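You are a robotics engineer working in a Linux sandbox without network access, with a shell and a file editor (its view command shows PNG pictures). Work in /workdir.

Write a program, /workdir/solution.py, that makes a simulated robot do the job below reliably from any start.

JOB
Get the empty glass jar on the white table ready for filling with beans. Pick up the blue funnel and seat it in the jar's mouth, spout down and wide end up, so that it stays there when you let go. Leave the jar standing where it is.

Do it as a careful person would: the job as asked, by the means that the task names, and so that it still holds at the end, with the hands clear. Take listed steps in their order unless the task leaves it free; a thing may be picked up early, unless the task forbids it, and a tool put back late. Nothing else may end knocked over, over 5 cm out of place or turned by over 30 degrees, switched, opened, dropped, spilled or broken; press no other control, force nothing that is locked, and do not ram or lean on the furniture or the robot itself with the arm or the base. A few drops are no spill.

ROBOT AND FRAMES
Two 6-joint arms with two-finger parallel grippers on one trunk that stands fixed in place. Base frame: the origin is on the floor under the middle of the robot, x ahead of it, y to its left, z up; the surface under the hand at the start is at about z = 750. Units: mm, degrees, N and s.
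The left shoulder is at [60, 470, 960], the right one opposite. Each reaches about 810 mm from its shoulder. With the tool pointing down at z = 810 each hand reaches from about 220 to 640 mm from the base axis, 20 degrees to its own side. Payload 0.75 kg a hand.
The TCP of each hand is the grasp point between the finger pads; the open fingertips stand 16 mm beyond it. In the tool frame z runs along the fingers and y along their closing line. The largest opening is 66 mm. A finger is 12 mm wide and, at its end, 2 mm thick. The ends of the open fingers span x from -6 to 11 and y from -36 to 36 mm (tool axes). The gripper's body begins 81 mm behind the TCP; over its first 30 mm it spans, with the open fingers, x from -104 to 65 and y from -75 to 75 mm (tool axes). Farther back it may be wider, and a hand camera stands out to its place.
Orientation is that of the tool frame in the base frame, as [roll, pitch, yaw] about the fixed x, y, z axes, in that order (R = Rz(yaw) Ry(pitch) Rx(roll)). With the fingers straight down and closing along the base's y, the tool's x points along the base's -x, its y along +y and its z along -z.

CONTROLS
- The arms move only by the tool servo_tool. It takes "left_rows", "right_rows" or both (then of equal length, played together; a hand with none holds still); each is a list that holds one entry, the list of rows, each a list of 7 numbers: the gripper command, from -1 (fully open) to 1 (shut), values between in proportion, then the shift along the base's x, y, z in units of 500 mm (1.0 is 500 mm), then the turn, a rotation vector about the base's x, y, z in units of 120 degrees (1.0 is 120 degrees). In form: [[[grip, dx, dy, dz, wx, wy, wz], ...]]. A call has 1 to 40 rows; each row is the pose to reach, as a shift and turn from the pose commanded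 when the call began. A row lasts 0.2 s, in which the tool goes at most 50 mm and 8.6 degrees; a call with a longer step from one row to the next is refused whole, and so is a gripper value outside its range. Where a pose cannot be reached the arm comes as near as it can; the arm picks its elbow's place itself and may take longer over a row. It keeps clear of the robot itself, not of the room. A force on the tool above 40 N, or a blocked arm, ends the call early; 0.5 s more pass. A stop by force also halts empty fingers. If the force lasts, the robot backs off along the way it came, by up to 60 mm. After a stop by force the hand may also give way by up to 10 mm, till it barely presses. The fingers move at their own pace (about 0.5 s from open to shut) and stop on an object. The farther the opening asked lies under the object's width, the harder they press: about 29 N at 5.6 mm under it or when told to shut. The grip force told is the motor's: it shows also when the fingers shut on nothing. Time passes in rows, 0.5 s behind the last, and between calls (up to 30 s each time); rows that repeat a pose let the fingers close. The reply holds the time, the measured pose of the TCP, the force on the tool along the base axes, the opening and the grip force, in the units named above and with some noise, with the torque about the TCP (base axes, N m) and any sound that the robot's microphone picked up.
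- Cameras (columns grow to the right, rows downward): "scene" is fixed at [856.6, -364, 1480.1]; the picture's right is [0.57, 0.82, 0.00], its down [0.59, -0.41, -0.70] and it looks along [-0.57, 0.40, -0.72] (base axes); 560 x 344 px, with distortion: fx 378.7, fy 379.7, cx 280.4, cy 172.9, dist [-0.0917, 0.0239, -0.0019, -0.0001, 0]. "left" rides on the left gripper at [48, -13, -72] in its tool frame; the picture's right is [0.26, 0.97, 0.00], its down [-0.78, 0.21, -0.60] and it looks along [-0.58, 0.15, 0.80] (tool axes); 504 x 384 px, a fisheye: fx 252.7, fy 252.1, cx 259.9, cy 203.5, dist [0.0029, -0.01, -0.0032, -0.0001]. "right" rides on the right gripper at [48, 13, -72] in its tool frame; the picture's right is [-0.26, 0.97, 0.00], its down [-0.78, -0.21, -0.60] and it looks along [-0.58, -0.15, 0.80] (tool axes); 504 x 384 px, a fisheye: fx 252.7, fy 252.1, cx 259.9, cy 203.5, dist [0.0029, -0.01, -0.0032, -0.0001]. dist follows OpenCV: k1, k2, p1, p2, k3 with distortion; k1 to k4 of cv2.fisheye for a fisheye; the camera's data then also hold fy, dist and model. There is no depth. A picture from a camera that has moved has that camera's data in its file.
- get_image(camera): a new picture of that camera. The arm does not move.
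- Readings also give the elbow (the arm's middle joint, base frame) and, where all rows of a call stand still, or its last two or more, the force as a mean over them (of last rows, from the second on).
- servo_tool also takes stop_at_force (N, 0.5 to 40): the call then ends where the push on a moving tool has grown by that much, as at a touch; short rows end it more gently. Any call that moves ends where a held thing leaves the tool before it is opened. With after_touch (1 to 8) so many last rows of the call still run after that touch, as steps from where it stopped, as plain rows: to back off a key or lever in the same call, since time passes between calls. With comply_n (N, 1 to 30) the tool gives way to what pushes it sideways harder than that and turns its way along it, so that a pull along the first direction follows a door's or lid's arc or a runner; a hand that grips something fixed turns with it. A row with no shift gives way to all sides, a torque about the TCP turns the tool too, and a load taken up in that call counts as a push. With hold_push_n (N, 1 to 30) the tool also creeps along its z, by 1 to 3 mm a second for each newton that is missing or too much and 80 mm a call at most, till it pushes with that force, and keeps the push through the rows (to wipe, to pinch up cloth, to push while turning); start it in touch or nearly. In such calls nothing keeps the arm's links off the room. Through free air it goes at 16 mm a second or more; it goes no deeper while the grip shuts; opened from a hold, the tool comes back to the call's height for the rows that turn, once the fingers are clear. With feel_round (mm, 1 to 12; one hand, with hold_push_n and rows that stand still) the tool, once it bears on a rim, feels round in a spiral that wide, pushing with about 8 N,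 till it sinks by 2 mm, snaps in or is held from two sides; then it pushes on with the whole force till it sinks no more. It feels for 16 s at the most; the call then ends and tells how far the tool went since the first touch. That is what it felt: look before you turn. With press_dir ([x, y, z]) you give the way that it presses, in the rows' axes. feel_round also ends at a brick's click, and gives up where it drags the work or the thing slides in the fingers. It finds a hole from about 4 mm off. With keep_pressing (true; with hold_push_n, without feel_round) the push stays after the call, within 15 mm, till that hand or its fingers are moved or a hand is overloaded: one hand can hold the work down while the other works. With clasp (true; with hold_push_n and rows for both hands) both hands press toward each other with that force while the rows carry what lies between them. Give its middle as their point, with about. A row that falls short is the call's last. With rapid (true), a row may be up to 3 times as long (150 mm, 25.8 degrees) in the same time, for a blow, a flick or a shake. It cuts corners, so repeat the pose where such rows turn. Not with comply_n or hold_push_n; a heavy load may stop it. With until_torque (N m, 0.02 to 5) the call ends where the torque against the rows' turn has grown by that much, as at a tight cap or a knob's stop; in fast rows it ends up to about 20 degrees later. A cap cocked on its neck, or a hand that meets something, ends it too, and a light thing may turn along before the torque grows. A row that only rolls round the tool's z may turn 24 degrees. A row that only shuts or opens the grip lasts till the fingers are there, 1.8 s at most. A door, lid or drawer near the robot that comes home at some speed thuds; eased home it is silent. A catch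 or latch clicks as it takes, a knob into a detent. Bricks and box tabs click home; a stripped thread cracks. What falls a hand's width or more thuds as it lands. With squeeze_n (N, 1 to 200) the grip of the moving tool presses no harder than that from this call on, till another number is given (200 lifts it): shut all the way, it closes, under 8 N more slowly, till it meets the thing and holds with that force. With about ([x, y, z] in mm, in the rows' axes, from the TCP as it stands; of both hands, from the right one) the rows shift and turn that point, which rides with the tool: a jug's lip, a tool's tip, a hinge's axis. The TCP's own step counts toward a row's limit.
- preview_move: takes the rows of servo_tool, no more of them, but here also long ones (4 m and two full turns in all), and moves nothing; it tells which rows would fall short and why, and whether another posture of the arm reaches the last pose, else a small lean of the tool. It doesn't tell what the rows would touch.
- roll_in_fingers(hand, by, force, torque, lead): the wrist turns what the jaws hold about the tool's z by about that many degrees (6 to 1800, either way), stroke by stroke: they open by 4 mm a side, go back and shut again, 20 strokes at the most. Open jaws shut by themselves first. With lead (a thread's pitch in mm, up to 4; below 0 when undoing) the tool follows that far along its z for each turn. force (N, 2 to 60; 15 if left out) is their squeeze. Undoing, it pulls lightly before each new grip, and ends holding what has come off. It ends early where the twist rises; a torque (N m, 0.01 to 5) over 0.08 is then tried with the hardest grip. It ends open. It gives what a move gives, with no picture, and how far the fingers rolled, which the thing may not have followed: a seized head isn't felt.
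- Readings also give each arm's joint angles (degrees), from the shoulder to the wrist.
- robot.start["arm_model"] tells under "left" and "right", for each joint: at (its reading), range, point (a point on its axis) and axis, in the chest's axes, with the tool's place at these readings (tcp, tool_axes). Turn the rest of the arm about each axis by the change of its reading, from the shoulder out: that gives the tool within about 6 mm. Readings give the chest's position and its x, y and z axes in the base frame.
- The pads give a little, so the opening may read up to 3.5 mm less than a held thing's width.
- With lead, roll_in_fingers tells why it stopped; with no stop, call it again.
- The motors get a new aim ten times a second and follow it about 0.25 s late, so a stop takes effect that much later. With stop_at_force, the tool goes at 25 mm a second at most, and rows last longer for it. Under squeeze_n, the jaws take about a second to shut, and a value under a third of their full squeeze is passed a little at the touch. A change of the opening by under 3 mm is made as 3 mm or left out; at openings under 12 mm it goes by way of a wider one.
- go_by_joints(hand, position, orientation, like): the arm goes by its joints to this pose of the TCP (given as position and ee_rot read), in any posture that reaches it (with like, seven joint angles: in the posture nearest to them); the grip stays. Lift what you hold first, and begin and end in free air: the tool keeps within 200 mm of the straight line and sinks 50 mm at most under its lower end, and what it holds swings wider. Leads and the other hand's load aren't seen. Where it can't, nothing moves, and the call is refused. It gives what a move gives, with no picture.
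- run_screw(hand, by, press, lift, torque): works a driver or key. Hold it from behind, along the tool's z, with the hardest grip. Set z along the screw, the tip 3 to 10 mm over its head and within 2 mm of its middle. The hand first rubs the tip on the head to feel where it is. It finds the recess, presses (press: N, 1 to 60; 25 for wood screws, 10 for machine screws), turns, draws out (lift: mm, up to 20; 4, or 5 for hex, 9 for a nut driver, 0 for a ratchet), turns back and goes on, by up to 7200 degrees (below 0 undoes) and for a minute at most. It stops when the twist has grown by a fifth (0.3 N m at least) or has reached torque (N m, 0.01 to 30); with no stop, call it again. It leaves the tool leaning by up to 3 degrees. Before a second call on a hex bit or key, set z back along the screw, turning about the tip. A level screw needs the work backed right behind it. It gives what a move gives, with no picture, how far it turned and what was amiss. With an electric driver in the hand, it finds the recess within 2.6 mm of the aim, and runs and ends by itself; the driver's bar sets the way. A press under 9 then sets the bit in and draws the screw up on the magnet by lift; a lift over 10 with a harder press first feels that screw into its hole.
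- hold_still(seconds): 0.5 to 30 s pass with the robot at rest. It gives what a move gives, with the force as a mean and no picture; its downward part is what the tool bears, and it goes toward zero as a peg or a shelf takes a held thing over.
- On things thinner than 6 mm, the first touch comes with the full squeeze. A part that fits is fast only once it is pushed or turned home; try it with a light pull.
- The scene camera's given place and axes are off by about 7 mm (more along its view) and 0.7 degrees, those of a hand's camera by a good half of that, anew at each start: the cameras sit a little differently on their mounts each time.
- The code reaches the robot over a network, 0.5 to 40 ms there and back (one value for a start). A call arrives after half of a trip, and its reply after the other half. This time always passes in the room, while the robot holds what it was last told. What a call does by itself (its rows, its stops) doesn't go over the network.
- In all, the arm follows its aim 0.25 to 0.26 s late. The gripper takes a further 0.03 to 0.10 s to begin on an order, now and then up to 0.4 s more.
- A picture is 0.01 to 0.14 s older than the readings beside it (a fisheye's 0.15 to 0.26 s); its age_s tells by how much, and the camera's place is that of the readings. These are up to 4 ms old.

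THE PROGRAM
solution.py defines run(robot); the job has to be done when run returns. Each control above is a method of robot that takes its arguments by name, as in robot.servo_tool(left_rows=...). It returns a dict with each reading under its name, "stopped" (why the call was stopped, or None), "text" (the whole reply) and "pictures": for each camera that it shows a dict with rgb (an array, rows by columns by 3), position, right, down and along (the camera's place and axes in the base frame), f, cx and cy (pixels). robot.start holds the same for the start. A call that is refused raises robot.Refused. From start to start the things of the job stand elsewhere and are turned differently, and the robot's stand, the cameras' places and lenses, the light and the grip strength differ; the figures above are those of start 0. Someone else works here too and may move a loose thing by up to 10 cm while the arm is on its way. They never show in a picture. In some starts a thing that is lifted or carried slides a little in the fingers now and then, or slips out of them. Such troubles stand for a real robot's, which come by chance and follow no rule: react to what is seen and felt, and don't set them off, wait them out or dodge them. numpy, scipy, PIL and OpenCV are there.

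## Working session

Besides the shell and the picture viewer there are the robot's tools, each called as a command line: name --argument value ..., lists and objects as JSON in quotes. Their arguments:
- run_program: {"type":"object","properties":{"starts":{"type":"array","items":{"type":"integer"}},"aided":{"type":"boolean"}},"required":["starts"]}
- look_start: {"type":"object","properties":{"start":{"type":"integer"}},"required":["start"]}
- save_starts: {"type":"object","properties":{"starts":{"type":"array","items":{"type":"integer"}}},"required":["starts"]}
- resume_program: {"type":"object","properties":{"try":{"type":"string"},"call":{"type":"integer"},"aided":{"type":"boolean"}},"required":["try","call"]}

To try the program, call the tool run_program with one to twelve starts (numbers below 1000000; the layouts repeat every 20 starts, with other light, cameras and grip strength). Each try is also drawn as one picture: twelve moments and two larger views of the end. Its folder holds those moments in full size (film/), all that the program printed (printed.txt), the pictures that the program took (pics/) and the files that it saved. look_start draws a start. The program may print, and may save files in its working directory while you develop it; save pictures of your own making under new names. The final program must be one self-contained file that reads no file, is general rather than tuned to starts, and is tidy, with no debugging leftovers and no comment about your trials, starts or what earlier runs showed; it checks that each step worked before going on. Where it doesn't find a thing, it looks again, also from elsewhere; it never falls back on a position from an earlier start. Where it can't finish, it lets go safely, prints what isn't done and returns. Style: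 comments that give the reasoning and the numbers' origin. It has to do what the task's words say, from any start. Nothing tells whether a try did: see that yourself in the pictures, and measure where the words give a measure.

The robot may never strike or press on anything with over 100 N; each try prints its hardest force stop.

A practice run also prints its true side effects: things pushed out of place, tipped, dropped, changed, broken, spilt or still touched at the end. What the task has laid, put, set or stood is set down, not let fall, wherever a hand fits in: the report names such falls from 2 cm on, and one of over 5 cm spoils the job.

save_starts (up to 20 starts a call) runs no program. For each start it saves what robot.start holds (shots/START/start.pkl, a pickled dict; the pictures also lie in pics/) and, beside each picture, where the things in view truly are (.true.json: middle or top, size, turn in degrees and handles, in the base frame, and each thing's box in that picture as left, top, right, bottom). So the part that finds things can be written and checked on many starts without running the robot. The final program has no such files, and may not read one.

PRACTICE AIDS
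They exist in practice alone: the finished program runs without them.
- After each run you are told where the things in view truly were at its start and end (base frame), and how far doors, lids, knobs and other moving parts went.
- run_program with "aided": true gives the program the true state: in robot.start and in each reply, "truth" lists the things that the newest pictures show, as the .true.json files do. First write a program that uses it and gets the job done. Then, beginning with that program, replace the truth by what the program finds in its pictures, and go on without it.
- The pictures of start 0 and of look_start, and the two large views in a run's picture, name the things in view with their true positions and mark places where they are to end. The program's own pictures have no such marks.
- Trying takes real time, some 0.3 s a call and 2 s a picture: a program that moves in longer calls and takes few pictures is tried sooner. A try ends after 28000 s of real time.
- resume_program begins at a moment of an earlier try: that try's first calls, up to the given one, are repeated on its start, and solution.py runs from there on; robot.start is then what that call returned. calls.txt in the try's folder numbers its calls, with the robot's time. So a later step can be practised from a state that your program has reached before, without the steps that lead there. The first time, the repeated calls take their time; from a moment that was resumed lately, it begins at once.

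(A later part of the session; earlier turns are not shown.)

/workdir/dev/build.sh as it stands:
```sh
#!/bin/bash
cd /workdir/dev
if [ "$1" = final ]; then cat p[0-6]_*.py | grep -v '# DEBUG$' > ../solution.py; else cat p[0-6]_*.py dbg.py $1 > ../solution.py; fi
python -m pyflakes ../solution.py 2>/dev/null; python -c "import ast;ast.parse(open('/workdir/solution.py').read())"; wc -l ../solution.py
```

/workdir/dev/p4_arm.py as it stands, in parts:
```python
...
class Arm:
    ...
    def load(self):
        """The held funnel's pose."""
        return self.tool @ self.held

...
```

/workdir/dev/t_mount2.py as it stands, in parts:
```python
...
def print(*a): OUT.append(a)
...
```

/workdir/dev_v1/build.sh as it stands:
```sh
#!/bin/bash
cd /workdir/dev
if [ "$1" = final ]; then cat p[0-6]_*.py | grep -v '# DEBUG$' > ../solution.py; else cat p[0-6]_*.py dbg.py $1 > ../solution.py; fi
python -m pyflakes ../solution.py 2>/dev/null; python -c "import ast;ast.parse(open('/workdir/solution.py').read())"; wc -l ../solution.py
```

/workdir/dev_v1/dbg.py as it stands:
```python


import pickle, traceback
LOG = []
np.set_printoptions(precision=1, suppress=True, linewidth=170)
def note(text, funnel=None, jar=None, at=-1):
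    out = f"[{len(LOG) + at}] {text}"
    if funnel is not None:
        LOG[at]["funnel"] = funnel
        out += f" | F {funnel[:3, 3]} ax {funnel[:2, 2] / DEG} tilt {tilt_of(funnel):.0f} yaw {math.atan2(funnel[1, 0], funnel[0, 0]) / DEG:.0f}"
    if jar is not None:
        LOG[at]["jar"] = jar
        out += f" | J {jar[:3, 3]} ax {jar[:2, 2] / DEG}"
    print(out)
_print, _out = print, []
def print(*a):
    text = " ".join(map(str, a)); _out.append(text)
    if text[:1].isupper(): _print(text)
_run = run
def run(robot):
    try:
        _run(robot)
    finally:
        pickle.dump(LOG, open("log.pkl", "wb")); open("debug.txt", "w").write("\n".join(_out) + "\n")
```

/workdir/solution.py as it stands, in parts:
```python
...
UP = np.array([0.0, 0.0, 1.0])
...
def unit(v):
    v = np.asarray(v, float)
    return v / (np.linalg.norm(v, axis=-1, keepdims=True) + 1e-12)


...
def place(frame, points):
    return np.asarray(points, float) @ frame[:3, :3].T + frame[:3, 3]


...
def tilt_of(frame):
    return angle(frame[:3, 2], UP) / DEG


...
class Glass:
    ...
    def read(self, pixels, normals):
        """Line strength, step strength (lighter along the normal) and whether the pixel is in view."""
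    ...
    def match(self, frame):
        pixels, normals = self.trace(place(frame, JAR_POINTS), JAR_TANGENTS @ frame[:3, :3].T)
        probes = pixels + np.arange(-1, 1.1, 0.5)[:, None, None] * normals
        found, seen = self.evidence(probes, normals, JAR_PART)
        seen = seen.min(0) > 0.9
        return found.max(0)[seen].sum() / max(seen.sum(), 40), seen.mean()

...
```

View /workdir/runs/026_start162/film.png

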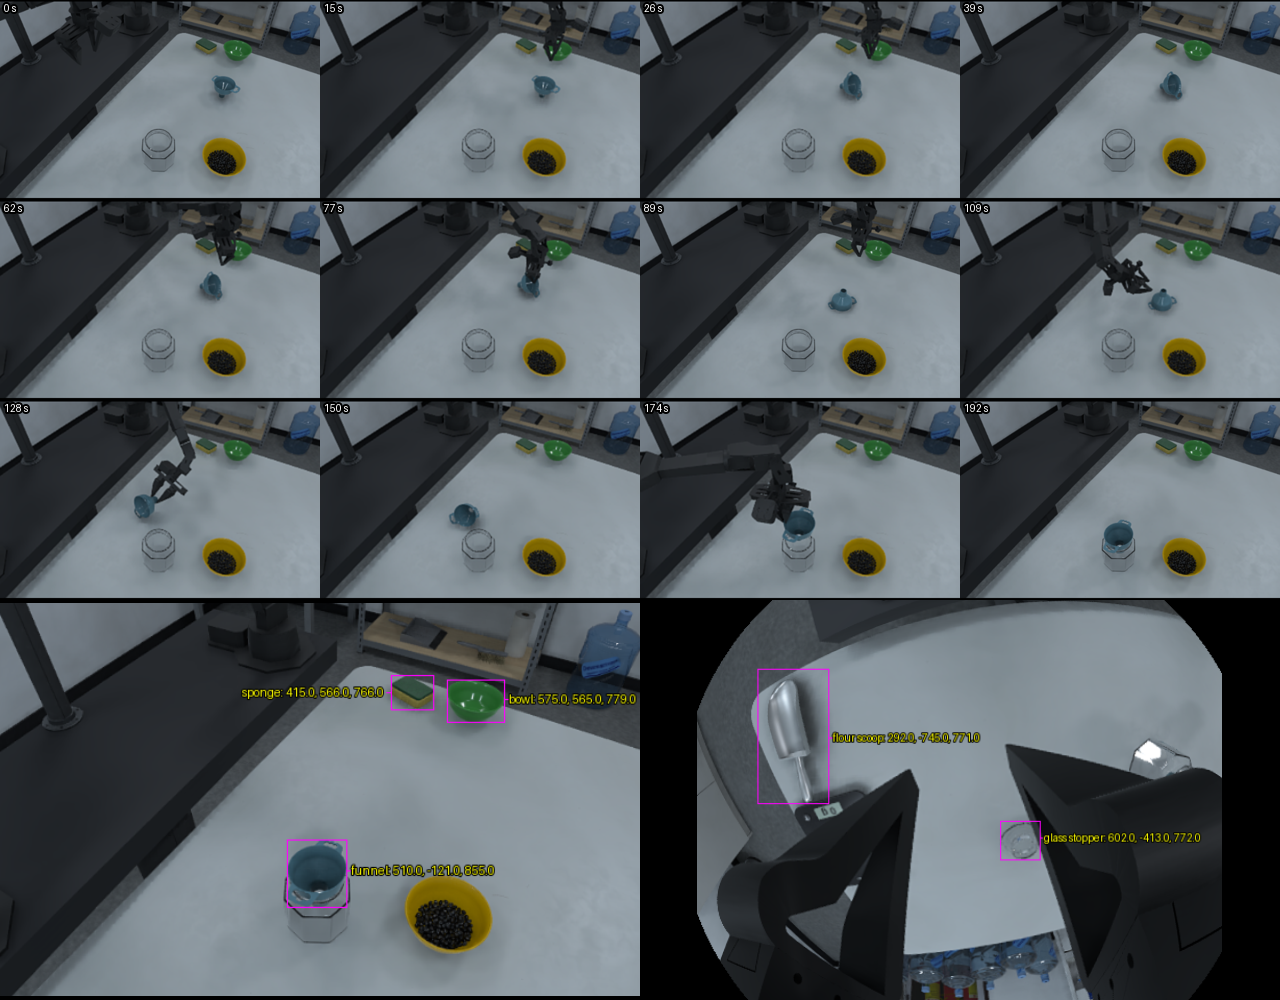

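```bash
cd /workdir; python - <<'EOF'
import cv2, numpy as np, json
d='/workdir/runs/026_start162/pics/'
names=('009_left','014_left','017_left','024_left','047_left','052_left','056_left','058_left','060_left','065_left','083_left','085_left')
ims=[]
for n in names:
    im=cv2.resize(cv2.imread(d+n+'.png'),(504,384)); im=np.clip(im*1.3,0,255).astype(np.uint8)
    cv2.putText(im,n,(5,25),0,0.8,(0,0,255),2); ims.append(im)
    j=json.load(open(d+n+'.json')); print(n,j['position'],j['along'])
im=np.vstack([np.hstack(ims[i:i+4]) for i in (0,4,8)])
cv2.imwrite('/workdir/v/z.png',cv2.resize(im,None,fx=0.8,fy=0.8,interpolation=cv2.INTER_AREA))
EOF
sed -n 1,16p runs/026_start162/calls.txt | tr '\n' ';'
```

```text
009_left [531.7, 329.5, 986.4] [0.7582, 0.0471, -0.6504]
014_left [524.5, 325.6, 951.6] [0.7807, 0.0246, -0.6244]
017_left [530.4, 317.9, 922.0] [0.7879, 0.0343, -0.6149]
024_left [521.2, 332.7, 1018.0] [0.7841, 0.0436, -0.6192]
047_left [610.1, 309.6, 924.7] [-0.4866, -0.1405, -0.8622]
052_left [593.1, 312.5, 884.9] [-0.4899, -0.1393, -0.8606]
056_left [586.8, 316.3, 885.4] [-0.489, -0.1522, -0.8589]
058_left [581.7, 316.8, 887.6] [-0.488, -0.1519, -0.8595]
060_left [581.3, 317.0, 888.5] [-0.4851, -0.1518, -0.8612]
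065_left [586.6, 314.8, 1029.4] [-0.4905, -0.1492, -0.8586]
083_left [502.5, 177.7, 893.9] [0.2663, 0.0079, -0.9639]
085_left [502.9, 177.2, 893.5] [0.2681, 0.0061, -0.9634]
1 0.0 s get_image;2 0.1 s get_image;3 0.3 s get_image;4 9.9 s servo_tool;5 14.0 s servo_tool;6 15.1 s servo_tool;7 15.2 s get_image;8 15.4 s get_image;9 19.1 s servo_tool;10 20.4 s servo_tool;11 20.4 s get_image;12 21.9 s servo_tool;13 22.8 s servo_tool;14 22.9 s get_image;15 24.1 s servo_tool;16 25.9 s servo_tool;
```

View /workdir/v/z.png

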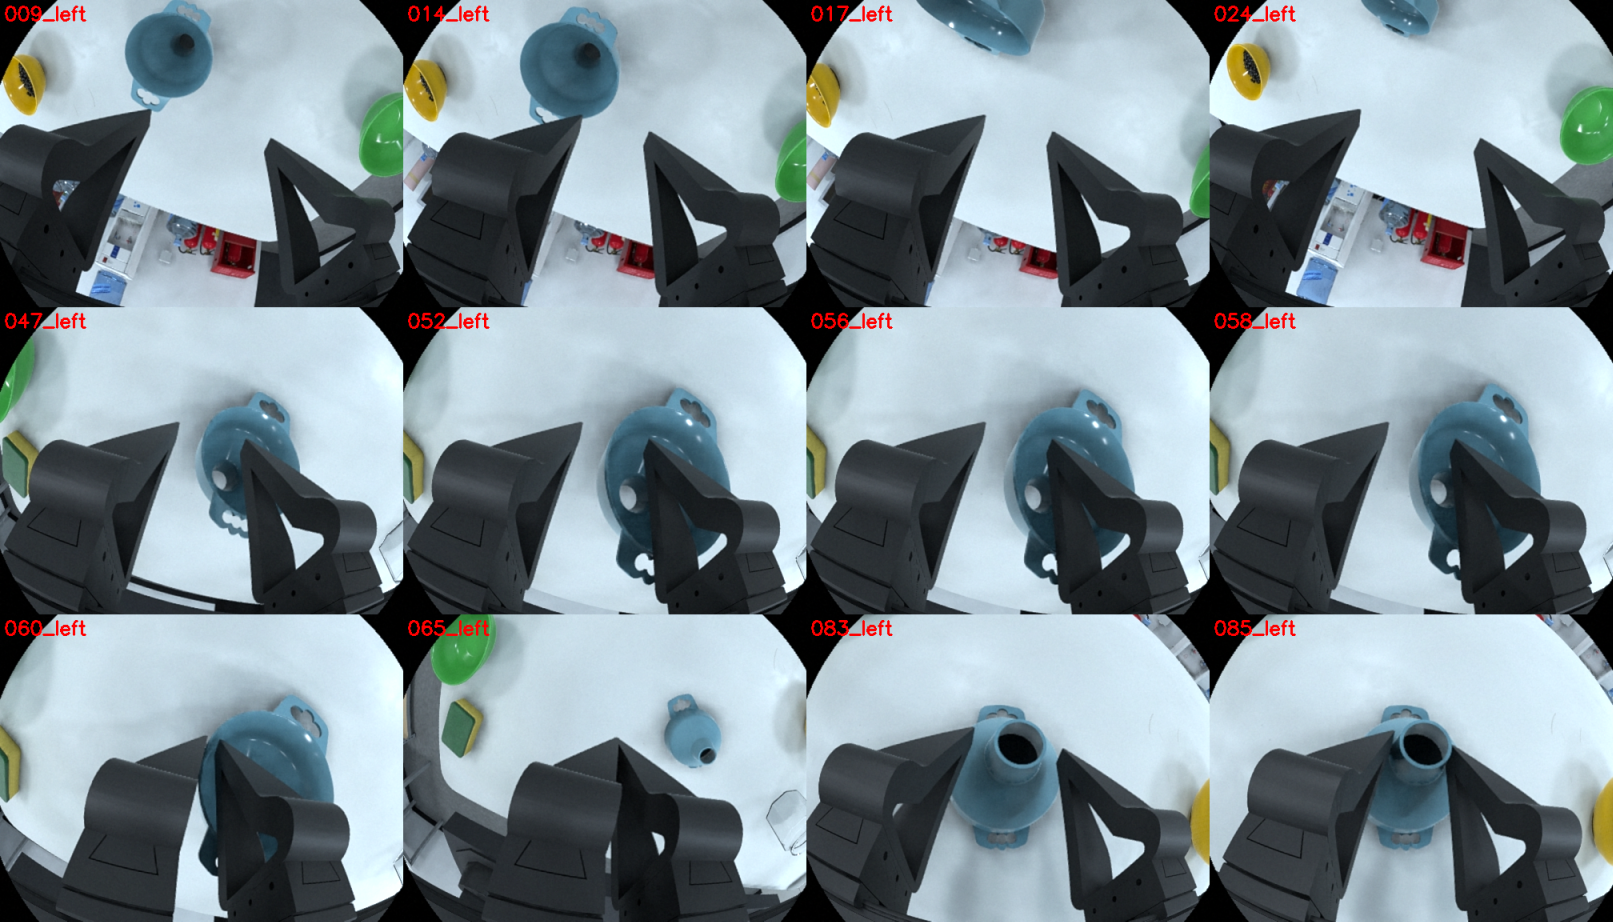

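```bash
cd /workdir; dev/build.sh
```

```text
1383 ../solution.py
```

run_program --starts '[162]' --aided true

```text
start 162: the program ran to its end; ended at 133 s after 109 calls; force stops 0; side effects: none; picture: runs/027_start162/film.png
truly, at the start (base frame, mm): funnel middle [604.0, 269.0, 786.0], turned 165.0 degrees; sponge middle [415.0, 566.0, 766.0]; glass jar middle [508.0, -117.0, 806.0], turned -85.0 degrees; bowl middle [575.0, 565.0, 779.0], turned -90.0 degrees
truly, at the end (base frame, mm): funnel middle [507.0, -122.0, 856.0], turned 91.0 degrees; sponge middle [415.0, 566.0, 766.0]; bowl middle [575.0, 565.0, 779.0], turned -90.0 degrees; flour scoop middle [292.0, -745.0, 771.0], turned -10.0 degrees; glass stopper middle [602.0, -413.0, 772.0], turned -90.0 degrees
Looking again: the funnel is not where it was a moment ago
The funnel sits in the jar's mouth.
```

```bash
cd /workdir; dev/build.sh final; md5sum solution.py; d=$(ls -d runs/*_start162 | tail -1); echo $d; grep -v -E "^  readings|^   put|mount|options" $d/debug.txt | cut -c1-190 | head -75
```

```text
1325 ../solution.py
52ed0f25bb23d20a5bf5b26b03666794  solution.py
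runs/027_start162
   true [0] [604.0, 269.0, 786.0] tilt 0 yaw 165.0 jar [508.0, -117.0, 806.0]
   true [1] [604.0, 269.0, 786.0] tilt 0 yaw 165.0 jar [508.0, -117.0, 806.0]
   true [2] [604.0, 269.0, 786.0] tilt 0 yaw 165.0 jar [508.0, -117.0, 806.0]
  find jar [ 516.5 -120.2  862.2] [-0.1  0. ] 0.58
[0] survey | F [612.8 270.6 818.7] ax [0.5 0.2] tilt 0 yaw 165 | J [ 516.5 -120.2  862.2] ax [-0.1  0. ]
  play right t 8.8 n 13 miss [-1.2 -0.6  4. ] w 65.9 F [10.9, 1.3, 6.1] q [ -1 -10  99   1  91  -1] 
  play left t 12.9 n 17 miss [-3.1 -0.5 -6.7] w 65.9 F [-12.4, 2.8, 0.7] q [-13  41  58  -6  66 -13] 
  play left t 14.1 n 2 miss [-0.3  1.  -1.4] w 65.9 F [3.6, 0.1, 6.9] q [-12  42  61  -7  60 -11] 
   true [3] [604.0, 269.0, 786.0] tilt 0 yaw 165.0 jar None
   true [4] [604.0, 269.0, 786.0] tilt 0 yaw 165.0 jar None
[3] first look | F [608.5 267.  823.6] ax [-1.8  2. ] tilt 3 yaw 166
  play left t 17.4 n 2 miss [ 0.1  0.6 -1.5] w 36.0 F [-7.9, 2.0, 1.6] q [-12  42  61  -7  60 -11] 
  play left t 18.7 n 3 miss [ 0.3  0.3 -4.8] w 36.0 F [22.0, -3.7, -1.2] q [-12  42  68 -10  52 -10] 
   true [5] [604.0, 269.0, 786.0] tilt 0 yaw 165.0 jar None
[5] close in 80 match 0.90 moved [1.7 0.5] | F [608.1 268.6 824.1] ax [-2.1  1.8] tilt 3 yaw 166
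  play left t 20.2 n 3 miss [-1.9  1.3  5.3] w 36.0 F [2.7, 0.7, 5.7] q [-13  45  69 -10  47 -10] 
  play left t 21.1 n 1 miss [ 2.3 -0.3  1.4] w 36.0 F [-16.0, 3.9, 1.6] q [-13  46  68 -10  46 -10] 
   true [6] [572.0, 330.0, 784.0] tilt 53 yaw 157.0 jar None
[6] close in 42 match 0.00 moved [0. 0.] | F [608.1 268.6 824.1] ax [-2.1  1.8] tilt 3 yaw 166
  play left t 22.3 n 2 miss [ 0.6 -0.3 -0.2] w 36.0 F [-15.6, 3.8, 1.2] q [-13  46  68 -10  46 -10] 
  play left t 24.1 n 5 miss [-0.4 -0.1 -5.8] w 36.0 F [1.0, -0.8, -8.2] q [-12  39  68  -9  55 -10] 
Looking again: the funnel is not where it was a moment ago
  play left t 25.2 n 2 miss [ 2.5  0.4 -0.2] w 36.0 F [0.3, 0.0, -9.7] q [-12  38  63  -8  61 -11] 
  play left t 26.5 n 2 miss [-0.1 -0.1  0.9] w 65.9 F [0.1, -0.9, -8.6] q [-12  37  63  -8  61 -11] 
   true [7] [605.0, 316.0, 777.0] tilt 61 yaw 157.0 jar None
   true [8] [605.0, 316.0, 777.0] tilt 61 yaw 157.0 jar None
   true [9] [605.0, 316.0, 777.0] tilt 61 yaw 157.0 jar None
  find jar [ 516.5 -120.1  862.2] [-0.1  0. ] 0.59
[7] survey | F [635.8 335.4 798.8] ax [33.3 38.1] tilt 62 yaw 145 | J [ 516.5 -120.2  862.2] ax [-0.1  0. ]
  play left t 38.1 n 22 miss [ 1.1 -0.1  3.7] w 65.9 F [-27.2, -3.0, -4.9] q [   5   57   34  -44   87 -129] 
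  play left t 40.1 n 6 miss [ 0.7  0.3 -1.8] w 65.9 F [4.9, 0.3, 4.3] q [  10   58   38  -58   85 -153] 
  play left t 41.8 n 5 miss [-1.8 -0.1  0.2] w 65.9 F [-1.5, 1.2, 3.8] q [  10   62   46  -60   79 -142] 
   true [10] [605.0, 316.0, 777.0] tilt 61 yaw 157.0 jar None
   true [11] [605.0, 316.0, 777.0] tilt 61 yaw 157.0 jar None
[10] first look | F [624.3 342.5 794.7] ax [29.4 40.8] tilt 61 yaw 160
  play left t 45.2 n 2 miss [-0.5 -0.1 -3.9] w 36.0 F [6.9, 0.8, 3.1] q [  10   62   46  -60   79 -142] 
  play left t 46.5 n 3 miss [ 0.  -1.4  2.1] w 36.0 F [-4.5, 0.2, 4.1] q [   8   63   47  -58   81 -141] 
   true [12] [605.0, 316.0, 777.0] tilt 61 yaw 157.0 jar None
[12] close in 80 match 0.93 moved [1.8 0.6] | F [622.6 343.1 794.7] ax [29.7 40.4] tilt 61 yaw 159
  play left t 48.1 n 4 miss [-0.6  0.1 -3.5] w 36.0 F [21.8, 3.4, -5.1] q [   6   63   52  -59   76 -137] 
  play left t 49.1 n 1 miss [ 0.1 -0.5 -2.7] w 36.0 F [21.8, 3.5, -7.5] q [   5   63   52  -59   76 -138] 
   true [13] [605.0, 316.0, 777.0] tilt 61 yaw 157.0 jar None
[13] close in 42 match 0.90 moved [1.2 0.3] | F [622.3 343.7 795.7] ax [29.6 40.2] tilt 61 yaw 160
  play left t 50.8 n 4 miss [-1.  -0.8 -0.7] w 36.0 F [16.4, 1.7, -3.5] q [   2   63   57  -61   70 -135] 
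   true [14] [605.0, 316.0, 777.0] tilt 61 yaw 157.0 jar None
[14] close in 0 match 0.93 moved [2.2 0.5] | F [620.4 344.6 795.2] ax [29.7 39.9] tilt 60 yaw 160
  play left t 52.5 n 2 miss [ 0.4 -0.4 -0.2] w 4.8 F [14.3, 1.3, -0.6] q [   2   63   57  -61   70 -135] 
   true [15] [604.0, 315.0, 777.0] tilt 59 yaw 160.0 jar None
[15] hold match 0.96 w 4.8 slid [-1.1  2.5 -0.5] [2.4 1.3 0. ] | F [618.6 343.7 797. ] ax [28.  39.8] tilt 58 yaw 162
  play left t 55.4 n 10 miss [4.5 0.7 3.2] w 3.1 F [-0.3, -0.6, -8.5] q [   2   52   49  -56   80 -153] 
   true [16] [617.0, 307.0, 919.0] tilt 56 yaw 163.0 jar None
[16] hold match 0.97 w 3.1 slid [ 0.4 -0.7 10.2] [-3.2 11.3  8. ] | F [624.9 336.5 941.2] ax [18.6 44.2] tilt 57 yaw 165
  play left t 60.4 n 19 miss [-0.3  0.8  2.1] w 2.7 F [13.3, -17.4, 0.7] q [ -52   36   65  -19   64 -115] 
  play left t 62.1 n 5 miss [-3.   5.2  5.1] w 2.7 F [2.6, -1.6, 6.5] q [ -52   39   78  -22   45 -110] 
  play left t 63.1 n 1 miss [-0.3 -1.2  0.2] w 2.7 F [-7.2, 11.6, 0.8] q [ -53   41   76  -21   46 -112] 
   true [17] [377.0, -6.0, 826.0] tilt 1 yaw 86.0 jar [508.0, -117.0, 806.0]
[17] hold match 0.98 w 2.7 slid [0.2 0.3 0.1] [-0.7  0.9  3.2] | F [379.4  -1.2 862.1] ax [-0.5  0.6] tilt 1 yaw 87
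  play left t 64.5 n 3 miss [ 0.3  1.8 -0.8] w 2.7 F [3.1, -2.6, 5.2] q [ -53   43   77  -21   42 -114] 
   true [18] [378.0, -3.0, 804.0] tilt 2 yaw 88.0 jar [508.0, -117.0, 806.0]
[18] hold match 0.98 w 2.7 slid [0.  0.1 0.1] [-0.1 -0.2  0. ] | F [380.2   1.6 839.3] ax [-0.2 -0.2] tilt 0 yaw 90
  play left t 65.6 n 1 miss [-0.4 -0.8  0.4] w 2.7 F [2.6, -1.0, 5.6] q [ -53   43   77  -21   42 -114] 
   true [19] [378.0, -3.0, 801.0] tilt 2 yaw 89.0 jar [508.0, -117.0, 806.0]
[19] hold match 0.98 w 2.7 slid [-0.  -0.1 -0.1] [-0. -0. -0.] | F [380.    0.8 836.7] ax [-0.1 -0.2] tilt 0 yaw 90
  play left t 66.7 n 1 miss [-1.2 -0.5  0. ] w 2.7 F [1.5, -2.9, 6.2] q [ -53   43   78  -21   42 -114] 
   true [20] [377.0, -3.0, 798.0] tilt 2 yaw 89.0 jar [508.0, -117.0, 806.0]
[20] hold match 0.98 w 2.7 slid [-0.   0.2  0.4] [0.6 0.  0.1] | F [378.9   1.  832.8] ax [-0.5 -0. ] tilt 1 yaw 90
  play left t 67.8 n 1 miss [ 0.1  0.3 -0.7] w 2.7 F [-1.0, -0.2, 5.4] q [ -53   44   78  -22   41 -113] 
   true [21] [378.0, -2.0, 794.0] tilt 2 yaw 89.0 jar [508.0, -117.0, 806.0]
[21] hold match 0.98 w 2.7 slid [ 0.  -0.1 -0.1] [-0.1 -0.2 -0.1] | F [380.3   1.8 829.1] ax [-0.4 -0.3] tilt 0 yaw 90
  play left t 68.9 n 1 miss [ 0.4 -0.5  0.1] w 2.7 F [1.8, -0.5, 5.6] q [ -53   44   78  -22   40 -113] 
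   true [22] [378.0, -3.0, 792.0] tilt 2 yaw 89.0 jar [508.0, -117.0, 806.0]
[22] hold match 0.98 w 2.7 slid [ 0.2 -0.1 -0.2] [-0.4 -0.1 -0.2] | F [380.7   0.9 827.6] ax [-0.4 -0.3] tilt 1 yaw 90
  play left t 70.0 n 1 miss [-0.6  0.9 -1.8] w 2.7 F [-2.0, 1.9, 3.9] q [ -53   44   78  -22   40 -113] 
   true [23] [377.0, -2.0, 787.0] tilt 2 yaw 89.0 jar [508.0, -117.0, 806.0]
[23] hold match 0.98 w 2.7 slid [ 0.  -0.   0.1] [-0.  -0.1  0. ] | F [379.7   2.3 822.5] ax [-0.3 -0.7] tilt 1 yaw 90
```

```bash
cd /workdir; cat > dev/t_slide.py <<'EOF'
import pickle,glob,re,os
exec(open('/workdir/solution.py').read())
np.set_printoptions(precision=1,suppress=True,linewidth=170)
rows=[]
for d in sorted(glob.glob('/workdir/runs/*/log.pkl')):
    t=os.path.dirname(d)+'/debug.txt'
    if not os.path.exists(t) or int(d.split('/')[-2][:3])<8: continue
    L=pickle.load(open(d,'rb')); lines=open(t).read().split('\n')
    ev=[(int(m[1]),m[2]) for m in (re.match(r'\[(\d+)\] (close in 0|hold)',l) for l in lines) if m]
    for k in range(len(ev)-2):
        if ev[k][1]=='close in 0' and ev[k+1][1]=='hold':
            out=[]
            for i,kind in ev[k+1:k+4]:
                e=L[i]
                if kind!='hold' or e.get('funnel') is None or 'tool' not in e: break
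                g=np.linalg.inv(e['funnel'])@e['tool']; tip=place(g,[0,0,16])
                outward=unit(tip*[1,1,0]); lean=math.degrees(math.atan2(g[:3,2]@np.cross(UP,outward),-g[2,2]))
                out.append((np.hypot(*tip[:2]),-tip[2],abs(lean),e['opening'],tilt_of(e['funnel'])))
            if out and out[0][0]>25: rows.append((d.split('/')[-2],out))
print(len(rows))
import collections
B=collections.defaultdict(list)
for n,o in rows:
    if len(o)<2: print('no second hold',n,np.array(o)); continue
    B[(o[0][4]>30,int(o[0][2]//15)*15)].append((o[0][1],o[0][3],o[0][1]-o[-1][1],abs(o[0][2]-o[-1][2]),n))
for k in sorted(B):
    a=np.array([b[:4] for b in B[k]]); print('lying' if k[0] else 'upright','lean',k[1],'n',len(a),'depth mean/min',a[:,0].mean().round(1),a[:,0].min().round(1),'opening max',a[:,1].max(),'depth lost mean/max',a[:,2].mean().round(1),a[:,2].max().round(1),'twist max',a[:,3].max().round(1), B[k][int(a[:,2].argmax())][4])
for n,o in rows:
    if len(o)>1 and (o[0][1]-o[-1][1]>3 or o[0][3]>4): print(n,np.array(o).round(1).tolist())
EOF
python dev/t_slide.py
```

```text
169
upright lean 0 n 66 depth mean/min 14.8 10.1 opening max 3.9 depth lost mean/max 0.9 8.4 twist max 3.9 019_start117
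upright lean 15 n 42 depth mean/min 14.4 11.4 opening max 4.0 depth lost mean/max 0.2 2.4 twist max 3.8 008_start13
upright lean 30 n 6 depth mean/min 13.7 13.0 opening max 3.2 depth lost mean/max -0.2 0.4 twist max 2.8 021_start140
lying lean 0 n 15 depth mean/min 13.5 10.8 opening max 3.3 depth lost mean/max 0.7 4.1 twist max 6.3 013_start22
lying lean 15 n 24 depth mean/min 14.4 11.7 opening max 3.8 depth lost mean/max 0.6 8.3 twist max 5.9 012_start14
lying lean 30 n 13 depth mean/min 12.9 10.1 opening max 4.9 depth lost mean/max 1.0 8.9 twist max 11.2 027_start162
lying lean 45 n 3 depth mean/min 9.1 8.4 opening max 7.3 depth lost mean/max -0.0 0.1 twist max 2.1 013_start19
008_start12 [[40.2, 10.1, 6.5, 1.8, 6.9], [39.9, 6.4, 4.6, 1.8, 5.6], [40.5, 2.4, 3.9, 1.8, 0.9]]
008_start12 [[39.3, 12.5, 38.0, 4.2, 59.3], [39.8, 9.1, 31.6, 3.6, 61.6]]
008_start12 [[39.9, 8.4, 50.6, 6.3, 59.5], [39.9, 8.6, 50.7, 6.3, 59.3], [39.5, 8.3, 48.6, 5.4, 2.7]]
008_start13 [[39.1, 11.7, 42.8, 4.8, 56.1], [38.9, 11.3, 42.6, 4.8, 55.1]]
009_start15 [[40.0, 11.1, 43.6, 4.9, 56.7], [40.0, 10.8, 43.5, 4.9, 56.4], [40.2, 11.0, 42.8, 4.7, 1.3]]
009_start15 [[38.6, 17.1, 4.1, 2.6, 2.7], [39.1, 13.0, 3.8, 1.8, 2.9], [39.2, 13.0, 3.8, 1.8, 0.3]]
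012_start14 [[39.6, 14.6, 16.3, 2.1, 62.0], [39.9, 14.1, 16.0, 2.1, 59.5], [43.0, 6.3, 14.4, 2.1, 5.4]]
013_start19 [[39.9, 9.5, 50.6, 7.3, 54.8], [39.9, 9.6, 50.7, 7.3, 54.4], [39.8, 9.4, 49.2, 7.2, 17.6]]
013_start20 [[39.7, 14.8, 5.4, 1.7, 59.4], [40.4, 11.7, 5.2, 1.7, 56.8]]
013_start21 [[39.8, 15.0, 5.6, 3.0, 1.6], [40.2, 11.7, 6.0, 3.0, 3.3]]
013_start22 [[39.4, 12.7, 40.8, 4.6, 58.6], [39.2, 12.9, 39.0, 4.3, 55.7]]
013_start22 [[39.4, 14.9, 4.2, 1.9, 58.5], [40.3, 10.8, 4.2, 1.8, 57.8]]
016_start19 [[39.7, 9.4, 50.0, 6.9, 53.2], [39.7, 9.4, 50.0, 6.9, 52.8], [39.7, 9.7, 49.1, 6.8, 18.1]]
018_start113 [[40.4, 13.1, 5.4, 2.8, 1.5], [41.0, 9.8, 4.6, 2.8, 3.4], [40.6, 10.0, 4.7, 2.8, 17.5]]
019_start117 [[36.9, 23.7, 9.0, 1.8, 4.7], [38.8, 15.3, 5.6, 1.8, 1.6], [38.9, 15.3, 5.2, 1.8, 0.7]]
027_start162 [[39.6, 12.7, 34.4, 4.8, 58.2], [40.7, 4.3, 23.8, 3.1, 56.8], [40.4, 3.8, 23.2, 2.7, 0.8]]
```

run_program --starts '[169,170,171,172,173,174,175,176,177,178,179,180]' --aided false

```text
start 169: the program ran to its end; ended at 54 s after 43 calls; force stops 0; side effects: none; picture: runs/028_start169/film.png
truly, at the start (base frame, mm): funnel middle [471.0, -45.0, 786.0], turned -54.0 degrees; jar top [347.0, -227.0, 756.0], turned 6.0 degrees; glass jar middle [347.0, -227.0, 806.0], turned 6.0 degrees; glass stopper middle [502.0, -413.0, 772.0], turned -90.0 degrees; bowl middle [602.0, -239.0, 779.0], turned -90.0 degrees
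truly, at the end (base frame, mm): funnel middle [343.0, -223.0, 856.0], turned -50.0 degrees; sponge middle [315.0, 566.0, 766.0]; bowl middle [475.0, 565.0, 779.0], turned -90.0 degrees; glass stopper middle [502.0, -413.0, 772.0], turned -90.0 degrees; glass jar middle [347.0, -227.0, 806.0], turned 6.0 degrees; flour scoop middle [192.0, -745.0, 771.0], turned -10.0 degrees; kitchen scale middle [419.0, -746.0, 759.0], turned -92.0 degrees; kitchen scale tare button middle [332.0, -798.0, 769.0], slid to -0.0 (shut 0.0, open 2.0)
truly, parts that move: kitchen scale tare button slides from 0 (shut) to 2 (open) mm: -0 at the start, -0 to -0 on the way, -0 at the end
The funnel sits in the jar's mouth.

start 170: the program ran to its end; ended at 78 s after 61 calls; force stops 0; side effects: none; picture: runs/028_start170/film.png
truly, at the start (base frame, mm): funnel middle [301.0, -101.0, 786.0], turned -98.0 degrees; glass jar middle [437.0, -174.0, 806.0], turned -95.0 degrees; bowl middle [562.0, -185.0, 779.0], turned -90.0 degrees
truly, at the end (base frame, mm): funnel middle [438.0, -169.0, 855.0], turned -96.0 degrees; jar top [437.0, -174.0, 756.0], turned -95.0 degrees; sponge middle [315.0, 516.0, 766.0]; bowl middle [475.0, 515.0, 779.0], turned -90.0 degrees; glass stopper middle [502.0, -463.0, 772.0], turned -90.0 degrees; glass jar middle [437.0, -174.0, 806.0], turned -95.0 degrees
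Looking again: the funnel is not where it was a moment ago
The funnel sits in the jar's mouth.

start 171: the program ran to its end; ended at 51 s after 43 calls; force stops 0; side effects: none; picture: runs/028_start171/film.png
truly, at the start (base frame, mm): funnel middle [445.0, 36.0, 786.0], turned -45.0 degrees; jar top [363.0, -179.0, 756.0], turned 146.0 degrees; glass jar middle [363.0, -179.0, 806.0], turned 146.0 degrees; bowl middle [532.0, -185.0, 779.0], turned -90.0 degrees; glass stopper middle [502.0, -463.0, 772.0], turned -90.0 degrees
truly, at the end (base frame, mm): funnel middle [358.0, -177.0, 856.0], turned -34.0 degrees; sponge middle [315.0, 516.0, 766.0]; bowl middle [475.0, 515.0, 779.0], turned -90.0 degrees; glass stopper middle [502.0, -463.0, 772.0], turned -90.0 degrees; glass jar middle [363.0, -179.0, 806.0], turned 146.0 degrees
The funnel sits in the jar's mouth.

start 172: the program ran to its end; ended at 48 s after 41 calls; force stops 0; side effects: none; picture: runs/028_start172/film.png
truly, at the start (base frame, mm): funnel middle [502.0, 185.0, 786.0], turned 1.0 degrees; glass jar middle [391.0, 62.0, 806.0], turned -96.0 degrees
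truly, at the end (base frame, mm): funnel middle [386.0, 62.0, 856.0], turned 8.0 degrees; jar top [391.0, 62.0, 756.0], turned -96.0 degrees; sponge middle [365.0, 566.0, 766.0]; bowl middle [525.0, 565.0, 779.0], turned -90.0 degrees; glass stopper middle [552.0, -413.0, 772.0], turned -90.0 degrees; flour scoop middle [242.0, -745.0, 771.0], turned -10.0 degrees; kitchen scale middle [469.0, -746.0, 759.0], turned -92.0 degrees; kitchen scale tare button middle [382.0, -798.0, 769.0], slid to -0.0 (shut 0.0, open 2.0)
truly, parts that move: kitchen scale tare button slides from 0 (shut) to 2 (open) mm: -0 at the start, -0 to -0 on the way, -0 at the end
The funnel sits in the jar's mouth.

start 173: the program ran to its end; ended at 55 s after 43 calls; force stops 0; side effects: none; picture: runs/028_start173/film.png
truly, at the start (base frame, mm): funnel middle [528.0, 327.0, 786.0], turned -82.0 degrees; glass jar middle [411.0, -55.0, 806.0], turned -63.0 degrees; bowl middle [602.0, 37.0, 779.0], turned -90.0 degrees
truly, at the end (base frame, mm): funnel middle [410.0, -50.0, 855.0], turned -85.0 degrees; jar top [411.0, -55.0, 756.0], turned -63.0 degrees; sponge middle [315.0, 616.0, 766.0]; glass stopper middle [502.0, -363.0, 772.0], turned -90.0 degrees; bowl middle [475.0, 615.0, 779.0], turned -90.0 degrees; flour scoop middle [192.0, -695.0, 771.0], turned -10.0 degrees; kitchen scale middle [419.0, -696.0, 759.0], turned -92.0 degrees; kitchen scale tare button middle [332.0, -748.0, 769.0], slid to -0.0 (shut 0.0, open 2.0)
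truly, parts that move: kitchen scale tare button slides from 0 (shut) to 2 (open) mm: -0 at the start, -0 to -0 on the way, -0 at the end
The funnel sits in the jar's mouth.

start 174: the program ran to its end; ended at 101 s after 89 calls; force stops 0; side effects: none; picture: runs/028_start174/film.png
truly, at the start (base frame, mm): funnel middle [455.0, 88.0, 786.0], turned 132.0 degrees; jar top [339.0, -217.0, 756.0], turned -53.0 degrees; glass jar middle [339.0, -217.0, 806.0], turned -53.0 degrees; bowl middle [569.0, -135.0, 779.0], turned -90.0 degrees
truly, at the end (base frame, mm): funnel middle [341.0, -221.0, 856.0], turned 124.0 degrees; sponge middle [415.0, 566.0, 766.0]; glass jar middle [339.0, -217.0, 806.0], turned -53.0 degrees; flour scoop middle [292.0, -745.0, 771.0], turned -10.0 degrees; glass stopper middle [602.0, -413.0, 772.0], turned -90.0 degrees; bowl middle [575.0, 565.0, 779.0], turned -90.0 degrees
The funnel sits in the jar's mouth.

start 175: the program ran to its end; ended at 48 s after 43 calls; force stops 0; side effects: none; picture: runs/028_start175/film.png
truly, at the start (base frame, mm): funnel middle [275.0, 33.0, 786.0], turned -154.0 degrees; jar top [273.0, -184.0, 756.0], turned -126.0 degrees; glass jar middle [273.0, -184.0, 806.0], turned -126.0 degrees; bowl middle [470.0, -185.0, 779.0], turned -90.0 degrees
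truly, at the end (base frame, mm): funnel middle [276.0, -182.0, 856.0], turned -152.0 degrees; sponge middle [365.0, 516.0, 766.0]; bowl middle [525.0, 515.0, 779.0], turned -90.0 degrees; glass stopper middle [552.0, -463.0, 772.0], turned -90.0 degrees; glass jar middle [273.0, -184.0, 806.0], turned -126.0 degrees; bowl middle [470.0, -185.0, 779.0], turned -90.0 degrees; flour scoop middle [242.0, -795.0, 771.0], turned -10.0 degrees
The funnel sits in the jar's mouth.

start 176: the program ran to its end; ended at 100 s after 91 calls; force stops 0; side effects: none; picture: runs/028_start176/film.png
truly, at the start (base frame, mm): funnel middle [455.0, 133.0, 786.0], turned -91.0 degrees; jar top [407.0, -256.0, 756.0], turned -61.0 degrees; glass jar middle [407.0, -256.0, 806.0], turned -61.0 degrees; glass stopper middle [502.0, -413.0, 772.0], turned -90.0 degrees; bowl middle [602.0, -203.0, 779.0], turned -90.0 degrees
truly, at the end (base frame, mm): funnel middle [408.0, -252.0, 855.0], turned -86.0 degrees; sponge middle [315.0, 566.0, 766.0]; glass jar middle [407.0, -256.0, 806.0], turned -61.0 degrees; glass stopper middle [502.0, -413.0, 772.0], turned -90.0 degrees; flour scoop middle [192.0, -745.0, 771.0], turned -10.0 degrees; kitchen scale middle [419.0, -746.0, 759.0], turned -92.0 degrees; kitchen scale tare button middle [332.0, -798.0, 769.0], slid to -0.0 (shut 0.0, open 2.0)
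truly, parts that move: kitchen scale tare button slides from 0 (shut) to 2 (open) mm: -0 at the start, -0 to -0 on the way, -0 at the end
The funnel sits in the jar's mouth.

start 177: the program ran to its end; ended at 49 s after 43 calls; force stops 0; side effects: none; picture: runs/028_start177/film.png
truly, at the start (base frame, mm): funnel middle [302.0, 118.0, 786.0], turned 164.0 degrees; jar top [386.0, -156.0, 756.0], turned -130.0 degrees; glass jar middle [386.0, -156.0, 806.0], turned -130.0 degrees; bowl middle [586.0, -135.0, 779.0], turned -90.0 degrees
truly, at the end (base frame, mm): funnel middle [387.0, -160.0, 856.0], turned 128.0 degrees; sponge middle [415.0, 566.0, 766.0]; bowl middle [575.0, 565.0, 779.0], turned -90.0 degrees; flour scoop middle [292.0, -745.0, 771.0], turned -10.0 degrees; glass jar middle [386.0, -156.0, 806.0], turned -130.0 degrees; glass stopper middle [602.0, -413.0, 772.0], turned -90.0 degrees
The funnel sits in the jar's mouth.

start 178: the program ran to its end; ended at 104 s after 92 calls; force stops 0; side effects: none; picture: runs/028_start178/film.png
truly, at the start (base frame, mm): funnel middle [255.0, 14.0, 777.0], turned -94.0 degrees; jar top [336.0, -168.0, 756.0], turned 145.0 degrees; glass jar middle [336.0, -168.0, 806.0], turned 145.0 degrees; bowl middle [522.0, -135.0, 779.0], turned -90.0 degrees; glass stopper middle [552.0, -413.0, 772.0], turned -90.0 degrees
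truly, at the end (base frame, mm): funnel middle [337.0, -164.0, 856.0], turned -117.0 degrees; sponge middle [365.0, 566.0, 766.0]; bowl middle [525.0, 565.0, 779.0], turned -90.0 degrees; glass stopper middle [552.0, -413.0, 772.0], turned -90.0 degrees; glass jar middle [336.0, -168.0, 806.0], turned 145.0 degrees; flour scoop middle [242.0, -745.0, 771.0], turned -10.0 degrees; kitchen scale middle [469.0, -746.0, 759.0], turned -92.0 degrees
truly, parts that move: kitchen scale tare button slides from 0 (shut) to 2 (open) mm: -0 at the start, -0 to -0 on the way, -0 at the end
The funnel sits in the jar's mouth.

start 179: the program ran to its end; ended at 51 s after 40 calls; force stops 0; side effects: none; picture: runs/028_start179/film.png
truly, at the start (base frame, mm): funnel middle [347.0, -103.0, 786.0], turned 112.0 degrees; jar top [377.0, -273.0, 756.0], turned -129.0 degrees; glass jar middle [377.0, -273.0, 806.0], turned -129.0 degrees
truly, at the end (base frame, mm): funnel middle [378.0, -276.0, 856.0], turned 122.0 degrees; sponge middle [315.0, 566.0, 766.0]; glass jar middle [377.0, -273.0, 806.0], turned -129.0 degrees; bowl middle [475.0, 565.0, 779.0], turned -90.0 degrees; flour scoop middle [192.0, -745.0, 771.0], turned -10.0 degrees; kitchen scale middle [419.0, -746.0, 759.0], turned -92.0 degrees; kitchen scale tare button middle [331.0, -798.0, 769.0], slid to -0.0 (shut 0.0, open 2.0)
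truly, parts that move: kitchen scale tare button slides from 0 (shut) to 2 (open) mm: -0 at the start, -0 to -0 on the way, -0 at the end
The funnel sits in the jar's mouth.

start 180: the program ran to its end; ended at 100 s after 88 calls; force stops 0; side effects: none; picture: runs/028_start180/film.png
truly, at the start (base frame, mm): funnel middle [512.0, 107.0, 786.0], turned -13.0 degrees; glass jar middle [482.0, -170.0, 806.0], turned 25.0 degrees
truly, at the end (base frame, mm): funnel middle [479.0, -169.0, 855.0], turned 1.0 degrees; sponge middle [365.0, 566.0, 766.0]; bowl middle [525.0, 565.0, 779.0], turned -90.0 degrees; glass stopper middle [552.0, -413.0, 772.0], turned -90.0 degrees; flour scoop middle [242.0, -745.0, 771.0], turned -10.0 degrees; glass jar middle [482.0, -168.0, 806.0], turned 25.0 degrees; kitchen scale middle [469.0, -746.0, 759.0], turned -92.0 degrees
truly, parts that move: kitchen scale tare button slides from 0 (shut) to 2 (open) mm: -0 at the start, -0 to -0 on the way, -0 at the end
The funnel sits in the jar's mouth.
```

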